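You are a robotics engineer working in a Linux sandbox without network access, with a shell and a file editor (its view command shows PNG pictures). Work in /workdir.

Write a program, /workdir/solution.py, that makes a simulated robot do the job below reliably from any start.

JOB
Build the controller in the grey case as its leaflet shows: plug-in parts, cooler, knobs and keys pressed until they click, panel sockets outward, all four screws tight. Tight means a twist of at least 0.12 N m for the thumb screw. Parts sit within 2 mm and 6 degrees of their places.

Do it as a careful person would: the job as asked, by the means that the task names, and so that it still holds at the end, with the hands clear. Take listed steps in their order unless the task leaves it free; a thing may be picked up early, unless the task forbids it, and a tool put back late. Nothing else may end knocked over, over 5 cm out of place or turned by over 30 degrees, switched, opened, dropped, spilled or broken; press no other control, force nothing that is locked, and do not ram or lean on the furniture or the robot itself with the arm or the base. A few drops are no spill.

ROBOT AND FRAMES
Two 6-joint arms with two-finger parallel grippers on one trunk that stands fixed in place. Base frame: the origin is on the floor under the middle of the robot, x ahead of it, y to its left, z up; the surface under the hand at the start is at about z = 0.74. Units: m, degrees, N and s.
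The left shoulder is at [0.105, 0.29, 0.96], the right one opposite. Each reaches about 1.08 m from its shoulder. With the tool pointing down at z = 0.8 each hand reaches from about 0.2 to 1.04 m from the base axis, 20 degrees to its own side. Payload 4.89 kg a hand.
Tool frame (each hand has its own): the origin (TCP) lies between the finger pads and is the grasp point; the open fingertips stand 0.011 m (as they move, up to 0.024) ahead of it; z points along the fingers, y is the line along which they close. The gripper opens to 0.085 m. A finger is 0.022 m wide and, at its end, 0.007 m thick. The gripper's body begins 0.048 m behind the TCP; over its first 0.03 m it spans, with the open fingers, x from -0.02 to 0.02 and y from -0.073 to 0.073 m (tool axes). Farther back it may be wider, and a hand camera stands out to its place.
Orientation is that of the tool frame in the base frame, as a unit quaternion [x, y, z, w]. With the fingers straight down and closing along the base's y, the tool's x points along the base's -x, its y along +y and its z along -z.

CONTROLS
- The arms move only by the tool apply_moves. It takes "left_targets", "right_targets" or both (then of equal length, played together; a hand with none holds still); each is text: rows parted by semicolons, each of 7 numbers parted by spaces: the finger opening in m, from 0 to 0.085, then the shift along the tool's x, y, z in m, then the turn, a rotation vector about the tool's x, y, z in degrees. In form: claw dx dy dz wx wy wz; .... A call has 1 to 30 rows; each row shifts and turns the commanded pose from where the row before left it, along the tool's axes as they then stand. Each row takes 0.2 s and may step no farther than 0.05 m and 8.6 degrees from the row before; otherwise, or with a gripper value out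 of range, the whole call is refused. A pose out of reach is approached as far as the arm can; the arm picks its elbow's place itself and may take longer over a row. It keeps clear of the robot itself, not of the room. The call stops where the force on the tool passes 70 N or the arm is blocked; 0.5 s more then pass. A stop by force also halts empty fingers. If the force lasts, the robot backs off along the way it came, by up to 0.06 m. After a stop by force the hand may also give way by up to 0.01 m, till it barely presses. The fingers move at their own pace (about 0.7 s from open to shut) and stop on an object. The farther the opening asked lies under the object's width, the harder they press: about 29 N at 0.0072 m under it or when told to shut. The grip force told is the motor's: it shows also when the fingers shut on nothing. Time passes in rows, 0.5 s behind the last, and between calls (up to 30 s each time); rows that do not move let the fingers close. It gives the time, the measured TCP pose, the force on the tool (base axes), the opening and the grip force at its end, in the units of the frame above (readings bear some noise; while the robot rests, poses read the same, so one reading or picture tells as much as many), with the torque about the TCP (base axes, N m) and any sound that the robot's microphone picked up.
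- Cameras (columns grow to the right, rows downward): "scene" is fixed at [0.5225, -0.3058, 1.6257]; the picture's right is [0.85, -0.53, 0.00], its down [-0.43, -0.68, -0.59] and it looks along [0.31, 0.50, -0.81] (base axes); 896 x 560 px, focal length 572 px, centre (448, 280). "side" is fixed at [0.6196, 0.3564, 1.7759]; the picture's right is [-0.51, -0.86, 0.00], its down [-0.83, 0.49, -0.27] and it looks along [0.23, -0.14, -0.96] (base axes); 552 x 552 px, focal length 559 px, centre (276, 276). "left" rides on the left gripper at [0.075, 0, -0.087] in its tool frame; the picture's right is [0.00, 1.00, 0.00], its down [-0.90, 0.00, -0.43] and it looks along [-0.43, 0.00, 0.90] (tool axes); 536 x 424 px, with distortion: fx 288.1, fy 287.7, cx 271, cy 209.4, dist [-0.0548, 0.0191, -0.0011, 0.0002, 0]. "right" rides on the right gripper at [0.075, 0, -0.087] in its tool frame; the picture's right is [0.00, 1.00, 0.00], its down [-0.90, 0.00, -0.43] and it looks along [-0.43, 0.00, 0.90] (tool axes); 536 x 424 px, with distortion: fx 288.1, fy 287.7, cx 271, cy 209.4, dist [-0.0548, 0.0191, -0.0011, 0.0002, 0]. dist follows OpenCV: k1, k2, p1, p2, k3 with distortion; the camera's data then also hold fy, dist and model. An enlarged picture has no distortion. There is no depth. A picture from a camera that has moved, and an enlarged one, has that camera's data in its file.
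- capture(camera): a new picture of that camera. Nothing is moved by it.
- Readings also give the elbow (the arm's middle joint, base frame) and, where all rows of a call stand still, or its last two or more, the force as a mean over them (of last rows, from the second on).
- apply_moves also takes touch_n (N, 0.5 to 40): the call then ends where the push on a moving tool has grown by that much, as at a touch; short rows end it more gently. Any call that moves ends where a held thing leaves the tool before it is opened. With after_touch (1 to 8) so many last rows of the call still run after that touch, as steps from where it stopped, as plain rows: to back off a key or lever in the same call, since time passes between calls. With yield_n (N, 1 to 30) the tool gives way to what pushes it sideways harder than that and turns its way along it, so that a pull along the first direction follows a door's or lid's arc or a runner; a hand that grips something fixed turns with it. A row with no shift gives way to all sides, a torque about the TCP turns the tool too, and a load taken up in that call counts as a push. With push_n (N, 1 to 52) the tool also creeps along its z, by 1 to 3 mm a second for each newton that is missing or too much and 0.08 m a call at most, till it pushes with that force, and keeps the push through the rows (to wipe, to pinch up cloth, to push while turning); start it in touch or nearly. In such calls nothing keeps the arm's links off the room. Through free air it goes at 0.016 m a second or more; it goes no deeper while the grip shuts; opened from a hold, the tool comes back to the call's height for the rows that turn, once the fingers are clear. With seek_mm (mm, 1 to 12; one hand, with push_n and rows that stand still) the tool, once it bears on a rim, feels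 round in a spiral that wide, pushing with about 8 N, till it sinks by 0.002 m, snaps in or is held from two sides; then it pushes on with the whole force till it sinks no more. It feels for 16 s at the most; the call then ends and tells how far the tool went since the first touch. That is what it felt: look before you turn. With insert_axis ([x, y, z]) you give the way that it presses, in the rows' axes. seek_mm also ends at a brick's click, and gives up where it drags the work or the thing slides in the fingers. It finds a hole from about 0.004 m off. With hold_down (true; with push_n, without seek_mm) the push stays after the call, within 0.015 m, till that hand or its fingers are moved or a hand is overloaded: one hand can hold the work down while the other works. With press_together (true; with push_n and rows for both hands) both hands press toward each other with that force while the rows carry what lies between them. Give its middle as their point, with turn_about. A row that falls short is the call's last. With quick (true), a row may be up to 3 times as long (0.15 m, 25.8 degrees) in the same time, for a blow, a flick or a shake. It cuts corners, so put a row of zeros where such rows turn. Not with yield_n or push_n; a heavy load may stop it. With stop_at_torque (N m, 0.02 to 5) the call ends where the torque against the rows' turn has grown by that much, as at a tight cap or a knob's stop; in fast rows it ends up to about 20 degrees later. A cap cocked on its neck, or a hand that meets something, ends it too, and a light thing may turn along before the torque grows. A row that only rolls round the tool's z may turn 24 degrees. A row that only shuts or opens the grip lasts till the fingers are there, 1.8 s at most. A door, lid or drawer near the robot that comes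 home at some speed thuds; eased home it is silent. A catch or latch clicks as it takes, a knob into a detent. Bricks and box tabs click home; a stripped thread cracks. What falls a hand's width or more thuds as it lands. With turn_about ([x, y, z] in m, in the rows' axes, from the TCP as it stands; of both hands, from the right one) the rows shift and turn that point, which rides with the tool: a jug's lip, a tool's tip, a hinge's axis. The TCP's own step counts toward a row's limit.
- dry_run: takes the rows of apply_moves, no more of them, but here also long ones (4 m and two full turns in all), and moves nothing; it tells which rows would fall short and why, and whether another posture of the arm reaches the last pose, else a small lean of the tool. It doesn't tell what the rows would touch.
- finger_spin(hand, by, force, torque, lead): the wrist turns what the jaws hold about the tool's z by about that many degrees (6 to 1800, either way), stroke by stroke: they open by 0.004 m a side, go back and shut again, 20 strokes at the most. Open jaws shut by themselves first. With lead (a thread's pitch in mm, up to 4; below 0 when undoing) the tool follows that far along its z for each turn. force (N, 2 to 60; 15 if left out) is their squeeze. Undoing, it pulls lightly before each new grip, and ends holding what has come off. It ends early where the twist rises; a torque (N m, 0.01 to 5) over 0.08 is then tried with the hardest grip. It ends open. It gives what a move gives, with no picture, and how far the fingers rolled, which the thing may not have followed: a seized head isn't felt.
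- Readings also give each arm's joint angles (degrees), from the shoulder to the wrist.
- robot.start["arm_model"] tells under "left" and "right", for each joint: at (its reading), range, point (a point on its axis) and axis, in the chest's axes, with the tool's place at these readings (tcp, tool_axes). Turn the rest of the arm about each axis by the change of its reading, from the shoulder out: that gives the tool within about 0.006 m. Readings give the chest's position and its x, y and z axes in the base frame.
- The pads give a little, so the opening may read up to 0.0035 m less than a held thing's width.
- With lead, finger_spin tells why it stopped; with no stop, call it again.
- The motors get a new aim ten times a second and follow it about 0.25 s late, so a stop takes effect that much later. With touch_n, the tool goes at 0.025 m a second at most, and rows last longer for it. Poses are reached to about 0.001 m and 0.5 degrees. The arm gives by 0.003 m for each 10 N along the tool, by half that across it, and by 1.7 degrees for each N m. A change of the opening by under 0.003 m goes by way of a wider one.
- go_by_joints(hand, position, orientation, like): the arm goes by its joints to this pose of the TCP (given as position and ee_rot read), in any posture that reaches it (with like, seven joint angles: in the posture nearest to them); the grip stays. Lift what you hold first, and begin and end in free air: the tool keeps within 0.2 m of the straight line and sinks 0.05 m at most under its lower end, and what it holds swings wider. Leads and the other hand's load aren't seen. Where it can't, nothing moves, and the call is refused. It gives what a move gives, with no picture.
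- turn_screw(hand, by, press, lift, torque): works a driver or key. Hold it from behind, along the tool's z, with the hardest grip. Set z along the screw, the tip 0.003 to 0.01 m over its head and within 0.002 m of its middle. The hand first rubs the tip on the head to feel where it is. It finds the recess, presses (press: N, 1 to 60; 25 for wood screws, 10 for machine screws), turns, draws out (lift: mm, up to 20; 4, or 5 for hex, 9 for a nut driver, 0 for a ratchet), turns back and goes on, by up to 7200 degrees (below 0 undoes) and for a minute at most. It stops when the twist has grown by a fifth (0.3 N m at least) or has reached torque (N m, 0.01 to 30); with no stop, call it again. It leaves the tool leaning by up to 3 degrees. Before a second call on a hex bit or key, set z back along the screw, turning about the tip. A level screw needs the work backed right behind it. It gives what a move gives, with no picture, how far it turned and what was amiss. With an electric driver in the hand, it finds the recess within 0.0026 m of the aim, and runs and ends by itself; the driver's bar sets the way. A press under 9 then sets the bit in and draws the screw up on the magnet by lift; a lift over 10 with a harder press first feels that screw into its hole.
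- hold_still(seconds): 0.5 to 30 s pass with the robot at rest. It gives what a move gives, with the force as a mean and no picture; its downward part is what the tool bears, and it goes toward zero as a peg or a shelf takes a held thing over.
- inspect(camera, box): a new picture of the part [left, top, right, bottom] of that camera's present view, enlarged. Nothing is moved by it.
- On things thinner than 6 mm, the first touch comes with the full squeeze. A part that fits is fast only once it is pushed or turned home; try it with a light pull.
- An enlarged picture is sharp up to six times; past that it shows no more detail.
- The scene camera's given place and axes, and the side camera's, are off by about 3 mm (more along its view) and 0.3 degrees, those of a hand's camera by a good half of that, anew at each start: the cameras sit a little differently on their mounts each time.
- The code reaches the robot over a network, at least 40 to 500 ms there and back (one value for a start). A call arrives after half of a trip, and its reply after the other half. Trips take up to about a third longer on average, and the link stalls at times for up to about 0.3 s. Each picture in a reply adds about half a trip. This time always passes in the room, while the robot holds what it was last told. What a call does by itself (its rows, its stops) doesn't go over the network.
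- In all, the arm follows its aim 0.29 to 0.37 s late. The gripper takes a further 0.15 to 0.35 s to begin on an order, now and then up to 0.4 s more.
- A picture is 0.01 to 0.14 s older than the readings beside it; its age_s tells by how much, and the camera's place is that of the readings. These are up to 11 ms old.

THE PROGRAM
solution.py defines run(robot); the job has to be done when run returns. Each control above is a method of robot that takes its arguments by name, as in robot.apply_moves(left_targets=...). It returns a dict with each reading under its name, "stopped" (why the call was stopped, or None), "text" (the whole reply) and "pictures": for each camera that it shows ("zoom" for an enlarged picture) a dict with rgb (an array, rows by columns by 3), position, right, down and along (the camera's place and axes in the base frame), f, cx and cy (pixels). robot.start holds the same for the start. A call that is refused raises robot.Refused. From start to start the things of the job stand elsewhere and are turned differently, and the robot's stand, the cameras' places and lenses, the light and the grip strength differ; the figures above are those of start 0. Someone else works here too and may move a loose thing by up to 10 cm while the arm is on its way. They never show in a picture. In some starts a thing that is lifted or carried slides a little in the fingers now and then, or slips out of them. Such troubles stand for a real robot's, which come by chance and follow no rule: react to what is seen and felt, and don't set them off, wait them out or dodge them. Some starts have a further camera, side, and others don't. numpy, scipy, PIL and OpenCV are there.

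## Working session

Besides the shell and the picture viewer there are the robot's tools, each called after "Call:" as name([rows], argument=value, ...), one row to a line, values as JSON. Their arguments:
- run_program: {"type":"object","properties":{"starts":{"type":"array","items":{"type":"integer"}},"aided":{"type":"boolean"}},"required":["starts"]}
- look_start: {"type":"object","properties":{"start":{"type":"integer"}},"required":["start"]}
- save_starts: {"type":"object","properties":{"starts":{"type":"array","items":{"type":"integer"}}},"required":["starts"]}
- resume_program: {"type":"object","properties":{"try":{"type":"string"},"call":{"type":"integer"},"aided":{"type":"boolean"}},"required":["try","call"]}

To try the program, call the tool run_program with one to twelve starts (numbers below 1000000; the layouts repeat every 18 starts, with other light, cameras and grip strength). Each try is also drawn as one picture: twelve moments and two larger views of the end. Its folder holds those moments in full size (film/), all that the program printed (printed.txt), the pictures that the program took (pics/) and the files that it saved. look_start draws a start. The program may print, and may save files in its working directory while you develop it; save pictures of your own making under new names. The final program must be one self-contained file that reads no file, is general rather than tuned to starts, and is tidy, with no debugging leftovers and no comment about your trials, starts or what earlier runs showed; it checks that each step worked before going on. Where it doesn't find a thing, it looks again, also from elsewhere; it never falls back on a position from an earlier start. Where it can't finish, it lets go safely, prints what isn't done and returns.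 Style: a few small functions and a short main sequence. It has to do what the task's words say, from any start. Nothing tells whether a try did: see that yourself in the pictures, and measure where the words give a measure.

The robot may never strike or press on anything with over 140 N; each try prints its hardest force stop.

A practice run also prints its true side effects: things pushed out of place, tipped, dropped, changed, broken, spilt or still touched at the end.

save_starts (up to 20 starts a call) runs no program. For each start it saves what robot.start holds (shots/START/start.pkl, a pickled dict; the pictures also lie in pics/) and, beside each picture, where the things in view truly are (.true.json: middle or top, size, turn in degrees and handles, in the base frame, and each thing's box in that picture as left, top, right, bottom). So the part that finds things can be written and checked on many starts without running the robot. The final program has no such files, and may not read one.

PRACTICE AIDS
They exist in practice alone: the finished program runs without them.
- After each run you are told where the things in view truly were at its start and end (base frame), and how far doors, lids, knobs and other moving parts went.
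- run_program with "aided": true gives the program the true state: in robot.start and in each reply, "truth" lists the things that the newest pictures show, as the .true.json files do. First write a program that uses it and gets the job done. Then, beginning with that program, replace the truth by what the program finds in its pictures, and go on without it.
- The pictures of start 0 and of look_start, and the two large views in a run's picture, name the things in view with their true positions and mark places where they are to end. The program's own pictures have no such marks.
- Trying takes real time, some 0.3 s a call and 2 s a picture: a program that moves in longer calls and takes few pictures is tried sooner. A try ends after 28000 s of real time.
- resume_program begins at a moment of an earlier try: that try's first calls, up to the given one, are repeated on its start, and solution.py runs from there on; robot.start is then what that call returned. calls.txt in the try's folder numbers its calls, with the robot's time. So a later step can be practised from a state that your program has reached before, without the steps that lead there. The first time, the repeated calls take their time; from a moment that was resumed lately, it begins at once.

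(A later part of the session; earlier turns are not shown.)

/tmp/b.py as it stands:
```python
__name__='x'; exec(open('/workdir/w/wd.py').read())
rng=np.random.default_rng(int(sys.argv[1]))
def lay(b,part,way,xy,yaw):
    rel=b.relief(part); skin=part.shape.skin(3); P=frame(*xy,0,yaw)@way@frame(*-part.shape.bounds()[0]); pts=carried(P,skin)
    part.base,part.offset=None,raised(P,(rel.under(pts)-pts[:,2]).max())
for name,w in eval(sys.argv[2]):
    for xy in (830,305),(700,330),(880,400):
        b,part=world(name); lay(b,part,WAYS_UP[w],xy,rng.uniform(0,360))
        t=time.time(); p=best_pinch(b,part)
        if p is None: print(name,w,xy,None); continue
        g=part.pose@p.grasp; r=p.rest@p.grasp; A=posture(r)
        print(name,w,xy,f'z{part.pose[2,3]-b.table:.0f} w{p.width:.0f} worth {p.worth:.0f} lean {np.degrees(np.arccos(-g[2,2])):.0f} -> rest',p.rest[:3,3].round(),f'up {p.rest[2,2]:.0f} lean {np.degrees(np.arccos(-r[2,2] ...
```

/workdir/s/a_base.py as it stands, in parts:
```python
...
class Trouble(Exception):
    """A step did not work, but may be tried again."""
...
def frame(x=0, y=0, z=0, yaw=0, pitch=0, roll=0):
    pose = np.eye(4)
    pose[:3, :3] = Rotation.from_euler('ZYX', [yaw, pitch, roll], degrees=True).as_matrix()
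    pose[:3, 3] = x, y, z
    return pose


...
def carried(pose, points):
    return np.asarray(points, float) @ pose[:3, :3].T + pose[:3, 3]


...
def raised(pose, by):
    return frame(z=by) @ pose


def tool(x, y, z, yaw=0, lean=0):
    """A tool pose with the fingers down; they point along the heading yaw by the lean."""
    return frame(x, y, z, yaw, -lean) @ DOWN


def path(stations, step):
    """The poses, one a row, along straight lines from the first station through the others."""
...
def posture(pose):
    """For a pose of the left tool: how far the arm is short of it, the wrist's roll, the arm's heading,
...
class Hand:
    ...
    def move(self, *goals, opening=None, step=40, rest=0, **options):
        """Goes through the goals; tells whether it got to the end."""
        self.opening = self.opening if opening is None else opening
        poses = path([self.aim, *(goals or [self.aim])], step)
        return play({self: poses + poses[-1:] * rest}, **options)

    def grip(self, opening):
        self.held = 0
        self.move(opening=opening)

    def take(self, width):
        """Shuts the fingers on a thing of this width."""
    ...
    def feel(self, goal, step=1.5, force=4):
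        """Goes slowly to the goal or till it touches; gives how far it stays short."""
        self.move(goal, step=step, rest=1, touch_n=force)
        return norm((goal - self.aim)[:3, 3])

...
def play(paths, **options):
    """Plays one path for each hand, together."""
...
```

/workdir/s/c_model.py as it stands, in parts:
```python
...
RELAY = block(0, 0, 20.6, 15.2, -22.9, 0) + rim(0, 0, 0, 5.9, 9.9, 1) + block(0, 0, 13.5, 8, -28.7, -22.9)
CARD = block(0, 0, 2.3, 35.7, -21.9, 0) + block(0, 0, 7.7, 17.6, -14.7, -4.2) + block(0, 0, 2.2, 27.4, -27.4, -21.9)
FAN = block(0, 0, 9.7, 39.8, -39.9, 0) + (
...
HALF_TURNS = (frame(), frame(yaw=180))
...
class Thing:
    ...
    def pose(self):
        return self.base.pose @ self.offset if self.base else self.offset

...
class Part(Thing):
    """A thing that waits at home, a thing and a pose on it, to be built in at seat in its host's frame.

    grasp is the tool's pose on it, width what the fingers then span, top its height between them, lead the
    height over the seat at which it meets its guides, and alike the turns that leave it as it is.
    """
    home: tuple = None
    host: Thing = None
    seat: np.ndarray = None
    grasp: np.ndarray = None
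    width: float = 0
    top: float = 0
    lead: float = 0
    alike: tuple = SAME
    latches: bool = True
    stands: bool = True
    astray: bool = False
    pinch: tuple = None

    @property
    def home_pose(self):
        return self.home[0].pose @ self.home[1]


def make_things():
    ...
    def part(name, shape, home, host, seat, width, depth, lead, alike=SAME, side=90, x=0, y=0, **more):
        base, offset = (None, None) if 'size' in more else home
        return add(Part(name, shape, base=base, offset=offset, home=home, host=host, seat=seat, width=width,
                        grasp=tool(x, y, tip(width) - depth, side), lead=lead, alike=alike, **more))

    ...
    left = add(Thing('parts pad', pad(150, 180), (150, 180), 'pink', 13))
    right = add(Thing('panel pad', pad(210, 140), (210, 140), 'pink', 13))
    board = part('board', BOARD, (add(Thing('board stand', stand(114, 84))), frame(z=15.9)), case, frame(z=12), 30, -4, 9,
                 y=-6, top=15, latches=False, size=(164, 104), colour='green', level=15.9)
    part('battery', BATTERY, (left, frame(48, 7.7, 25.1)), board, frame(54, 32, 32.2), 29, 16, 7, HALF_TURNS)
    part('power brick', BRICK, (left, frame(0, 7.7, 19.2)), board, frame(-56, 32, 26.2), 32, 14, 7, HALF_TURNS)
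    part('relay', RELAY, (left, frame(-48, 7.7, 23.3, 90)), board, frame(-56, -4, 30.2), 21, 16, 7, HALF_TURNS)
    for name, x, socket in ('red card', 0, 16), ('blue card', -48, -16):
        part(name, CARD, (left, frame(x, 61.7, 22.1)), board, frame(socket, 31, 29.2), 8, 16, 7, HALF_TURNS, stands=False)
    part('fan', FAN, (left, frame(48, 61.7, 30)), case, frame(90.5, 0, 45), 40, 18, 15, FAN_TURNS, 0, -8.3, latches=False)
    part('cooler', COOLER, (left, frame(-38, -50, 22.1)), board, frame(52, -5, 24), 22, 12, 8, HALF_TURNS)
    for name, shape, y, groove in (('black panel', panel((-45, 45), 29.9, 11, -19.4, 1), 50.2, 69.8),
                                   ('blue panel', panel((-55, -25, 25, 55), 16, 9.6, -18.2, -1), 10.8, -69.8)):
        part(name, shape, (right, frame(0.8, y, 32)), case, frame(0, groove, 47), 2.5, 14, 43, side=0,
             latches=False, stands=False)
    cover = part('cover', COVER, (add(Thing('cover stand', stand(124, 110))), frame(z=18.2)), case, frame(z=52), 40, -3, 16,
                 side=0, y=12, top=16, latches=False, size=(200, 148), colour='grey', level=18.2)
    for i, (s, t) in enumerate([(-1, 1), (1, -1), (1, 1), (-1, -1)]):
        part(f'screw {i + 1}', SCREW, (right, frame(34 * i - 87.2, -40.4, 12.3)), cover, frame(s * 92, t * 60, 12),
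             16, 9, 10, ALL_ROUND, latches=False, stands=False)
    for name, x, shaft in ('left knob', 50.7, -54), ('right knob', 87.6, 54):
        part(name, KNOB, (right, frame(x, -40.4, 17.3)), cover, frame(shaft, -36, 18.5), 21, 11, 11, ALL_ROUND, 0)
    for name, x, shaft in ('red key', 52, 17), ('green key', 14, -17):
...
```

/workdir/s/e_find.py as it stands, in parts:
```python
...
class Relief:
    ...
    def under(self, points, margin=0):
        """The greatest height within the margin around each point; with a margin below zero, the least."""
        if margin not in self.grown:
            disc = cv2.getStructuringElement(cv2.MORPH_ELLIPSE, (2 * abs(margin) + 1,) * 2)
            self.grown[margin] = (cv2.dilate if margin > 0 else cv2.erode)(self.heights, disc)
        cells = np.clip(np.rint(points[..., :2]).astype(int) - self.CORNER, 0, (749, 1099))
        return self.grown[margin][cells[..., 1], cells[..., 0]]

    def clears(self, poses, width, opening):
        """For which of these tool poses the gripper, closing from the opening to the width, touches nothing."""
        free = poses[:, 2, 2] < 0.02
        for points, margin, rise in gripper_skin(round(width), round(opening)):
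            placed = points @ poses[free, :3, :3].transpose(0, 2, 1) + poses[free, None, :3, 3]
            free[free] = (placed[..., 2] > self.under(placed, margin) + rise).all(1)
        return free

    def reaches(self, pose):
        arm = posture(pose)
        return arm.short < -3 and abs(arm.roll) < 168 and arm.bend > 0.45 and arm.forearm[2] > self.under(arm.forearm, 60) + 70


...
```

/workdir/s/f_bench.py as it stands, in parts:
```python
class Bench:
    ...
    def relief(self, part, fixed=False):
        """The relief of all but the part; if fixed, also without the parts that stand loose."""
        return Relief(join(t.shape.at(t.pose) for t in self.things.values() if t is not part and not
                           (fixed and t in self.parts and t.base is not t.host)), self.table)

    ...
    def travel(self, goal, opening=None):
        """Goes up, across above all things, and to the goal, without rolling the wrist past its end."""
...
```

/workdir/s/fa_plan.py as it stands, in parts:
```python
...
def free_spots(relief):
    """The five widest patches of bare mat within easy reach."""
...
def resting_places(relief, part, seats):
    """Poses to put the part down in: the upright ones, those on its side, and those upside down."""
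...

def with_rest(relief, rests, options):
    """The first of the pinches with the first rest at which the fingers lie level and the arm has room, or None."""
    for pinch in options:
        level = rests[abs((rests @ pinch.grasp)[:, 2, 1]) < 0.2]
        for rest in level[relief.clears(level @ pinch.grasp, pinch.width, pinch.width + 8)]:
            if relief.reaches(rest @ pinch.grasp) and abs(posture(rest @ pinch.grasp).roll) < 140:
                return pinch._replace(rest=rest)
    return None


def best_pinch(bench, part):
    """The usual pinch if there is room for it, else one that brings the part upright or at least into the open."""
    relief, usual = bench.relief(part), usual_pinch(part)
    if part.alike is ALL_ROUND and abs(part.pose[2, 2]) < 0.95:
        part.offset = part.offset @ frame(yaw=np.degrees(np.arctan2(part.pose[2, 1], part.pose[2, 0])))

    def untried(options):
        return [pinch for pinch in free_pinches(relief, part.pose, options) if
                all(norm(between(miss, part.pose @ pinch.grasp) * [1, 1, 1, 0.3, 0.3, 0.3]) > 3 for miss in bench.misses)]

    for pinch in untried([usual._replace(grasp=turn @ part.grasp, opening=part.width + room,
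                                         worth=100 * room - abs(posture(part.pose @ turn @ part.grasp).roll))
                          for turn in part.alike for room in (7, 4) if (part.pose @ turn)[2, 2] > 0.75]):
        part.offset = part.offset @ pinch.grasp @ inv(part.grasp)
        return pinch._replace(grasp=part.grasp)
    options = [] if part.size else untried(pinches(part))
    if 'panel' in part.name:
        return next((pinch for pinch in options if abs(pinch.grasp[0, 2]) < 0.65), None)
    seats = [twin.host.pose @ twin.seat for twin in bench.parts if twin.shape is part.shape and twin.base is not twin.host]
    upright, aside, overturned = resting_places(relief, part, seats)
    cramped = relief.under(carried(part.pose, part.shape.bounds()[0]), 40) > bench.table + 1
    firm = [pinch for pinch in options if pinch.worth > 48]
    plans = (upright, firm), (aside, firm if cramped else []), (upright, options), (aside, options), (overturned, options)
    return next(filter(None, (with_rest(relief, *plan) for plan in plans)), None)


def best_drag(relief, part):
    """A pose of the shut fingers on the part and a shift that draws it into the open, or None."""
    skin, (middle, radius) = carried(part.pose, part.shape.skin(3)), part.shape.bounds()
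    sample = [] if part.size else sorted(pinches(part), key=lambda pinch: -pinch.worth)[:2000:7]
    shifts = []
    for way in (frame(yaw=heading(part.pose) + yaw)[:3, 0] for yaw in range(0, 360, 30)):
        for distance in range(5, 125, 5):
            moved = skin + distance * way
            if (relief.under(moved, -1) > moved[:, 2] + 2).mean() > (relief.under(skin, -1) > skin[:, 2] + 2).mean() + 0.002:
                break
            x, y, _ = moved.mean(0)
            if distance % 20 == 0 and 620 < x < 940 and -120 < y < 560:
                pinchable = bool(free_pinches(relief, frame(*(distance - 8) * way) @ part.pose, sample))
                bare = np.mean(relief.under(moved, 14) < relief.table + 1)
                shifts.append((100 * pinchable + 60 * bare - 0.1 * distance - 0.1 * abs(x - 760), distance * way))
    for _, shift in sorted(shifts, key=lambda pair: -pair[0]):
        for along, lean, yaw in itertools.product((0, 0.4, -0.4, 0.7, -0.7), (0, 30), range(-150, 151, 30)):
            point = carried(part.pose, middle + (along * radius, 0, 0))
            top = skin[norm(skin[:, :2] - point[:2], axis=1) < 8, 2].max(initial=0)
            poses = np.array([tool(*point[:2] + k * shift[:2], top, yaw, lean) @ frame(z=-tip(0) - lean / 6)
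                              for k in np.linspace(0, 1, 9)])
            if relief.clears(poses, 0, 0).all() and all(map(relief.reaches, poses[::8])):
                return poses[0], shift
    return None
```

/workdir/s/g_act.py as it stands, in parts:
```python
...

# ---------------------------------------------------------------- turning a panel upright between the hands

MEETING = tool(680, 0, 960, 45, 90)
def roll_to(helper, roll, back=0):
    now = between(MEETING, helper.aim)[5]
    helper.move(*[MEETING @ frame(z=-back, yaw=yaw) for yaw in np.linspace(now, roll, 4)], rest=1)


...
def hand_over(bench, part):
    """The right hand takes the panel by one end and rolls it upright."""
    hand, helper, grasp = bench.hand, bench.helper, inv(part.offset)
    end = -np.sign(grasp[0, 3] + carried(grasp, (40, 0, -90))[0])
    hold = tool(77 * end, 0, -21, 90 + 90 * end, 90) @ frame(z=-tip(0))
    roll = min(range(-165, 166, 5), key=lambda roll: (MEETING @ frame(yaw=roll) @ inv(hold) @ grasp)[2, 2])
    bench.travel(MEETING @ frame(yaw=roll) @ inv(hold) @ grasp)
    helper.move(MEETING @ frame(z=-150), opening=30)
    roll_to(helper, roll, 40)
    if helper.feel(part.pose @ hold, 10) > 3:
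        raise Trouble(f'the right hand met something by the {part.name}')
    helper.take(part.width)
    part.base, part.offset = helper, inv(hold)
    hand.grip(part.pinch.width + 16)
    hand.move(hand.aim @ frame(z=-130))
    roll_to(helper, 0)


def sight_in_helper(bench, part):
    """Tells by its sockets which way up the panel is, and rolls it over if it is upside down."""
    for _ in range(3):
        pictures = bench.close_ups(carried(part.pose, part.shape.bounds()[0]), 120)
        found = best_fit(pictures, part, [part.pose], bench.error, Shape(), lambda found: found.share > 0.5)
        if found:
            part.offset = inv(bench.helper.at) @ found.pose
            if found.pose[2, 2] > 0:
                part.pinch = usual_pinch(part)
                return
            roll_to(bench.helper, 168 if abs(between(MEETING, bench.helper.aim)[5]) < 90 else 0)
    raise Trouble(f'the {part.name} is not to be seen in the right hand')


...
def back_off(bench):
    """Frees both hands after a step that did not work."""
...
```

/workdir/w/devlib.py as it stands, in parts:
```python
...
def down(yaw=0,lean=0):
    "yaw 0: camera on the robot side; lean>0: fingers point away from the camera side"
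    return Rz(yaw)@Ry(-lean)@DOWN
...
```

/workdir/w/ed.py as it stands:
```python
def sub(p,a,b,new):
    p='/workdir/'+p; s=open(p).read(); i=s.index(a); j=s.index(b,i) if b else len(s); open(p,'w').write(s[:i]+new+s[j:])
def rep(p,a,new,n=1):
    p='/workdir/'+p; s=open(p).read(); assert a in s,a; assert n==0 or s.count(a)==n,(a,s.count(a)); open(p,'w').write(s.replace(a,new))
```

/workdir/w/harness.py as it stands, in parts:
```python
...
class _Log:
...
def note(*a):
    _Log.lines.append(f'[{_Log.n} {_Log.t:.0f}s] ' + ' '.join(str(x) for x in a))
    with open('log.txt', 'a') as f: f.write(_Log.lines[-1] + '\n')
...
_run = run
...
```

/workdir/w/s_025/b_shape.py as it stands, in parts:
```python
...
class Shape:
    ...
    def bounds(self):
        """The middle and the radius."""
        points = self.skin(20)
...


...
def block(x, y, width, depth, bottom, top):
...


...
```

```bash
cd /workdir && python3 - <<'E'
import sys; sys.path.insert(0,'w')
from ed import *
rep('s/c_model.py',"CARD = block(0, 0, 2.3, 35.7, -21.9, 0) + block(0, 0, 7.7, 17.6, -14.7, -4.2) + block(0, 0, 2.2, 27.4, -27.4, -21.9)",
 "CARD = block(0, 0, 35.7, 2.3, -21.9, 0) + block(0, 0, 17.6, 7.7, -14.7, -4.2) + block(0, 0, 27.4, 2.2, -27.4, -21.9)")
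rep('s/c_model.py',"        part(name, CARD, (left, frame(x, 61.7, 22.1)), board, frame(socket, 31, 29.2), 8, 16, 7, HALF_TURNS, stands=False)",
 "        part(name, CARD, (left, frame(x, 61.7, 22.1, 90)), board, frame(socket, 31, 29.2, 90), 8, 16, 7, HALF_TURNS, 0,\n             stands=False, end=(13.5, -13.7))")
rep('s/c_model.py',"2.5, 14, 43, side=0,\n             latches=False, stands=False)","2.5, 14, 43, side=0,\n             latches=False, stands=False, end=(77, -21))")
rep('s/c_model.py',"    stands: bool = True\n","    stands: bool = True\n    end: tuple = None\n")
rep('s/c_model.py',"""    height over the seat at which it meets its guides, and alike the turns that leave it as it is.
""","""    height over the seat at which it meets its guides, and alike the turns that leave it as it is.
    A flat part has an end: the x and z up to which the right hand may hold it.
""")
rep('s/e_find.py',"arm.bend > 0.45","arm.bend > 0.55")
sub('s/fa_plan.py',"def with_rest","def best_pinch",'''def with_rest(relief, rests, options, lean):
    """The first of the pinches with the first rest at which the fingers lie level and the arm has room, or None."""
    for pinch in options:
        upward = (rests @ pinch.grasp)[:, 2]
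        level = rests[(abs(upward[:, 1]) < 0.2) & (-upward[:, 2] > np.cos(np.radians(lean)))]
        for rest in level[relief.clears(level @ pinch.grasp, pinch.width, pinch.width + 8)]:
            if relief.reaches(rest @ pinch.grasp) and abs(posture(rest @ pinch.grasp).roll) < 140:
                return pinch._replace(rest=rest)
    return None


def leaves_an_end(part, pinch):
    """Whether the right hand can take the part out of this pinch."""
    if part.shape is CARD:
        return abs(pinch.grasp[2, 1]) > 0.9 and abs(pinch.grasp[0, 2]) < 0.3
    return part.end and abs(pinch.grasp[0, 2]) < 0.65 and abs(pinch.grasp[0, 1]) < 0.5


''')
sub('s/fa_plan.py',"    if 'panel' in part.name:\n        return next","def best_drag",'''    handed = next((pinch for pinch in options if leaves_an_end(part, pinch)), None)
    if handed or 'panel' in part.name:
        return handed
    seats = [twin.host.pose @ twin.seat for twin in bench.parts if twin.shape is part.shape and twin.base is not twin.host]
    upright, aside, overturned = resting_places(relief, part, seats)
    cramped = relief.under(carried(part.pose, part.shape.bounds()[0]), 40) > bench.table + 1
    plans = [(upright, 55, 62), (upright, 48, 91), (aside, 48 if cramped else 99, 62),
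             (upright, 0, 91), (aside, 0, 91), (overturned, 0, 91)]
    return next(filter(None, (with_rest(relief, rests, [pinch for pinch in options if pinch.worth > worth], lean)
                              for rests, worth, lean in plans)), None)


''')
rep('s/e_find.py',"        free = poses[:, 2, 2] < 0.02\n","        free = np.ones(len(poses), bool)\n")
rep('s/g_act.py',"# ---------------------------------------------------------------- turning a panel upright between the hands","# ---------------------------------------------------------------- turning a flat part upright between the hands")
rep('s/g_act.py',"The right hand takes the panel by one end","The right hand takes the part by one end")
rep('s/g_act.py',"hold = tool(77 * end, 0, -21, 90 + 90 * end, 90)","hold = tool(end * part.end[0], 0, part.end[1], 90 + 90 * end, 90)")
rep('s/g_act.py',"    helper.move(MEETING @ frame(z=-150), opening=30)\n    roll_to(helper, roll, 40)\n    if helper.feel(part.pose @ hold, 10) > 3:","    helper.move(MEETING @ frame(z=-150), opening=18)\n    roll_to(helper, roll, 40)\n    if helper.feel(part.pose @ hold, 5) > 3:")
rep('s/g_act.py',"helper.take(part.width)","helper.take(2.4)")
rep('s/g_act.py',"Tells by its sockets which way up the panel is, and rolls it over if it is upside down.","Looks how the part lies in the right hand, and rolls it over if it is upside down.")
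rep('s/g_act.py',"""            part.offset = inv(bench.helper.at) @ found.pose
""","""            part.offset = min((inv(bench.helper.at) @ found.pose @ turn for turn in part.alike), key=lambda pose: pose[2, 0])
""")
E
cat > w/t13.py <<'E'
# practice: only some parts, dropped in mid-carry (small ones from a leaning hand)
PLANS={0:['red card','blue panel','screw 1','red key'],1:['blue card','black panel','screw 4','left knob'],2:['red card','cooler','blue panel','green key']}
_insert=insert
def insert(bench,part):
    hand=bench.hand
    if part.name in _Log.todo:
        _Log.todo.remove(part.name)
        a=raised(hand.aim,bench.table+135-hand.aim[2,3]); b=part.host.pose@part.seat@inv(part.offset); b=raised(b,bench.table+135-b[2,3])
        P=path([hand.aim,a,b],40); k=int(_Log.rng.integers(2,min(6,max(3,len(P)-3))))
        if 'panel' not in part.name:
            spot=next(free_spots(bench.relief(part))); bench.travel(tool(*spot,bench.table+60,_Log.rng.uniform(-60,60))@frame(**{'roll':50}) if 0 else tool(*spot,bench.table+75,_Log.rng.uniform(-60,60),0)@frame(roll=45 if part.shape is CARD else 0,pitch=0 if part.shape is CARD else -50))
            hand.grip(min(85,part.width+14))
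        else:
            play({hand:P[:k]}); hand.held=0; hand.opening=min(85,part.width+14); play({hand:P[k:k+2]+P[k:k+2][-1:]*3})
        note('DROP',part.name,k); raise Trouble('practice drop')
    return _insert(bench,part)
_build_in=build_in
def build_in(bench,part):
    if part.name not in _Log.all+['board','cover','black panel']: return
    try: _build_in(bench,part)
    except DeadEnd as e:
        note('DEADEND',e); print('DEADEND',e)
        if part.base in (bench.hand,bench.helper) or part.name in('board','cover'): raise
        back_off(bench)
def test(robot):
    seed=int(abs(robot.start['left_position'][0]*1e6+robot.start['right_position'][1]*1e7+np.sum(robot.start['pictures']['left']['rgb'][::50,::50],dtype=float))); _Log.rng=np.random.default_rng(seed)
    _Log.todo=list(PLANS[seed%3]); _Log.all=list(_Log.todo); note('PLAN',_Log.todo); _run(robot)
E
./mk.sh w/t13.py
(python3 /tmp/b.py 1 "[('red card',1),('screw 1',1),('screw 4',1)]" > /tmp/o0 2>&1 &) ; timeout 570 python3 /tmp/b.py 2 "[('red key',1),('cooler',1)]" > /tmp/o1 2>&1; sleep 5; cat /tmp/o0 /tmp/o1
```

```text
Traceback (most recent call last):
  File "/tmp/b.py", line 11, in <module>
    g=part.pose@p.grasp; r=p.rest@p.grasp; A=posture(r)
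                           ~~~~~~^~~~~~~~
ValueError: matmul: Input operand 0 does not have enough dimensions (has 0, gufunc core with signature (n?,k),(k,m?)->(n?,m?) requires 1)
red key 1 (830, 305) z7 w14 worth 64 lean 10 -> rest [644. 173. 809.] up 1 lean 80 head 0 roll 3 fore [410. 306. 755.] 21s
red key 1 (700, 330) z7 w13 worth 65 lean 0 -> rest [635. 351. 747.] up 0 lean 0 head 135 roll 84 fore [ 527.  472. 1008.] 21s
red key 1 (880, 400) z20 w14 worth 58 lean 30 -> rest [644. 173. 809.] up 1 lean 60 head -30 roll -16 fore [388. 422. 853.] 30s
cooler 1 (830, 305) z11 w22 worth 59 lean 30 -> rest [836. 288. 769.] up 1 lean 60 head -90 roll 58 fore [711. 626. 930.] 22s
cooler 1 (700, 330) z11 w22 worth 59 lean 30 -> rest [836. 288. 769.] up 1 lean 60 head -90 roll 58 fore [711. 626. 930.] 18s
cooler 1 (880, 400) z24 w22 worth 59 lean 30 -> rest [836. 288. 769.] up 1 lean 60 head -90 roll 58 fore [711. 626. 930.] 21s
```

```bash
cd /workdir && ls && ls s w && wc -l s/*.py && cat mk.sh && cat w/t13.py
```

```text
mk.sh
pics
runs
s
shots
solution.py
start0
w
s:
a_base.py
b_shape.py
c_model.py
d_see.py
e_find.py
f_bench.py
fa_plan.py
g_act.py
h_run.py

w:
a.png
an5.py
b.png
c.png
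cal4.py
dat.py
dev.py
devlib.py
ds.py
ed.py
err13.pkl
ev
ev_ds.py
fb.py
fc.py
fp.py
fr.py
harness.py
keep
l1.txt
l2.txt
lc
lg
loc
m.py
m0.png
m1.png
m2.png
mont.py
o1.py
o2.py
o3.py
o4.py
o5.py
oc.py
off.py
p1.py
p2.py
p2lib.py
p3.py
p4.py
p5.py
p6.py
pfit.py
reach.py
s_025
s_nominal
sm.py
t1.py
t10.py
t11.py
t12.py
t13.py
t2.py
t3.py
t4.py
t5.py
t6.py
t7.py
t8.py
t9.py
tab.py
tools.py
v.png
v1.py
v2.py
v3.py
v4.py
v5.py
v6.py
wd.py
  199 s/a_base.py
  118 s/b_shape.py
  157 s/c_model.py
  105 s/d_see.py
  197 s/e_find.py
  174 s/f_bench.py
  146 s/fa_plan.py
  387 s/g_act.py
   35 s/h_run.py
 1518 total
#!/bin/bash
export LC_ALL=C
cd /workdir; cat s/*.py w/harness.py "$@" > solution.py; python3 -c "import ast;ast.parse(open('solution.py').read())"
# practice: only some parts, dropped in mid-carry (small ones from a leaning hand)
PLANS={0:['red card','blue panel','screw 1','red key'],1:['blue card','black panel','screw 4','left knob'],2:['red card','cooler','blue panel','green key']}
_insert=insert
def insert(bench,part):
    hand=bench.hand
    if part.name in _Log.todo:
        _Log.todo.remove(part.name)
        a=raised(hand.aim,bench.table+135-hand.aim[2,3]); b=part.host.pose@part.seat@inv(part.offset); b=raised(b,bench.table+135-b[2,3])
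        P=path([hand.aim,a,b],40); k=int(_Log.rng.integers(2,min(6,max(3,len(P)-3))))
        if 'panel' not in part.name:
            spot=next(free_spots(bench.relief(part))); bench.travel(tool(*spot,bench.table+60,_Log.rng.uniform(-60,60))@frame(**{'roll':50}) if 0 else tool(*spot,bench.table+75,_Log.rng.uniform(-60,60),0)@frame(roll=45 if part.shape is CARD else 0,pitch=0 if part.shape is CARD else -50))
            hand.grip(min(85,part.width+14))
        else:
            play({hand:P[:k]}); hand.held=0; hand.opening=min(85,part.width+14); play({hand:P[k:k+2]+P[k:k+2][-1:]*3})
        note('DROP',part.name,k); raise Trouble('practice drop')
    return _insert(bench,part)
_build_in=build_in
def build_in(bench,part):
    if part.name not in _Log.all+['board','cover','black panel']: return
    try: _build_in(bench,part)
    except DeadEnd as e:
        note('DEADEND',e); print('DEADEND',e)
        if part.base in (bench.hand,bench.helper) or part.name in('board','cover'): raise
        back_off(bench)
def test(robot):
    seed=int(abs(robot.start['left_position'][0]*1e6+robot.start['right_position'][1]*1e7+np.sum(robot.start['pictures']['left']['rgb'][::50,::50],dtype=float))); _Log.rng=np.random.default_rng(seed)
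    _Log.todo=list(PLANS[seed%3]); _Log.all=list(_Log.todo); note('PLAN',_Log.todo); _run(robot)
```

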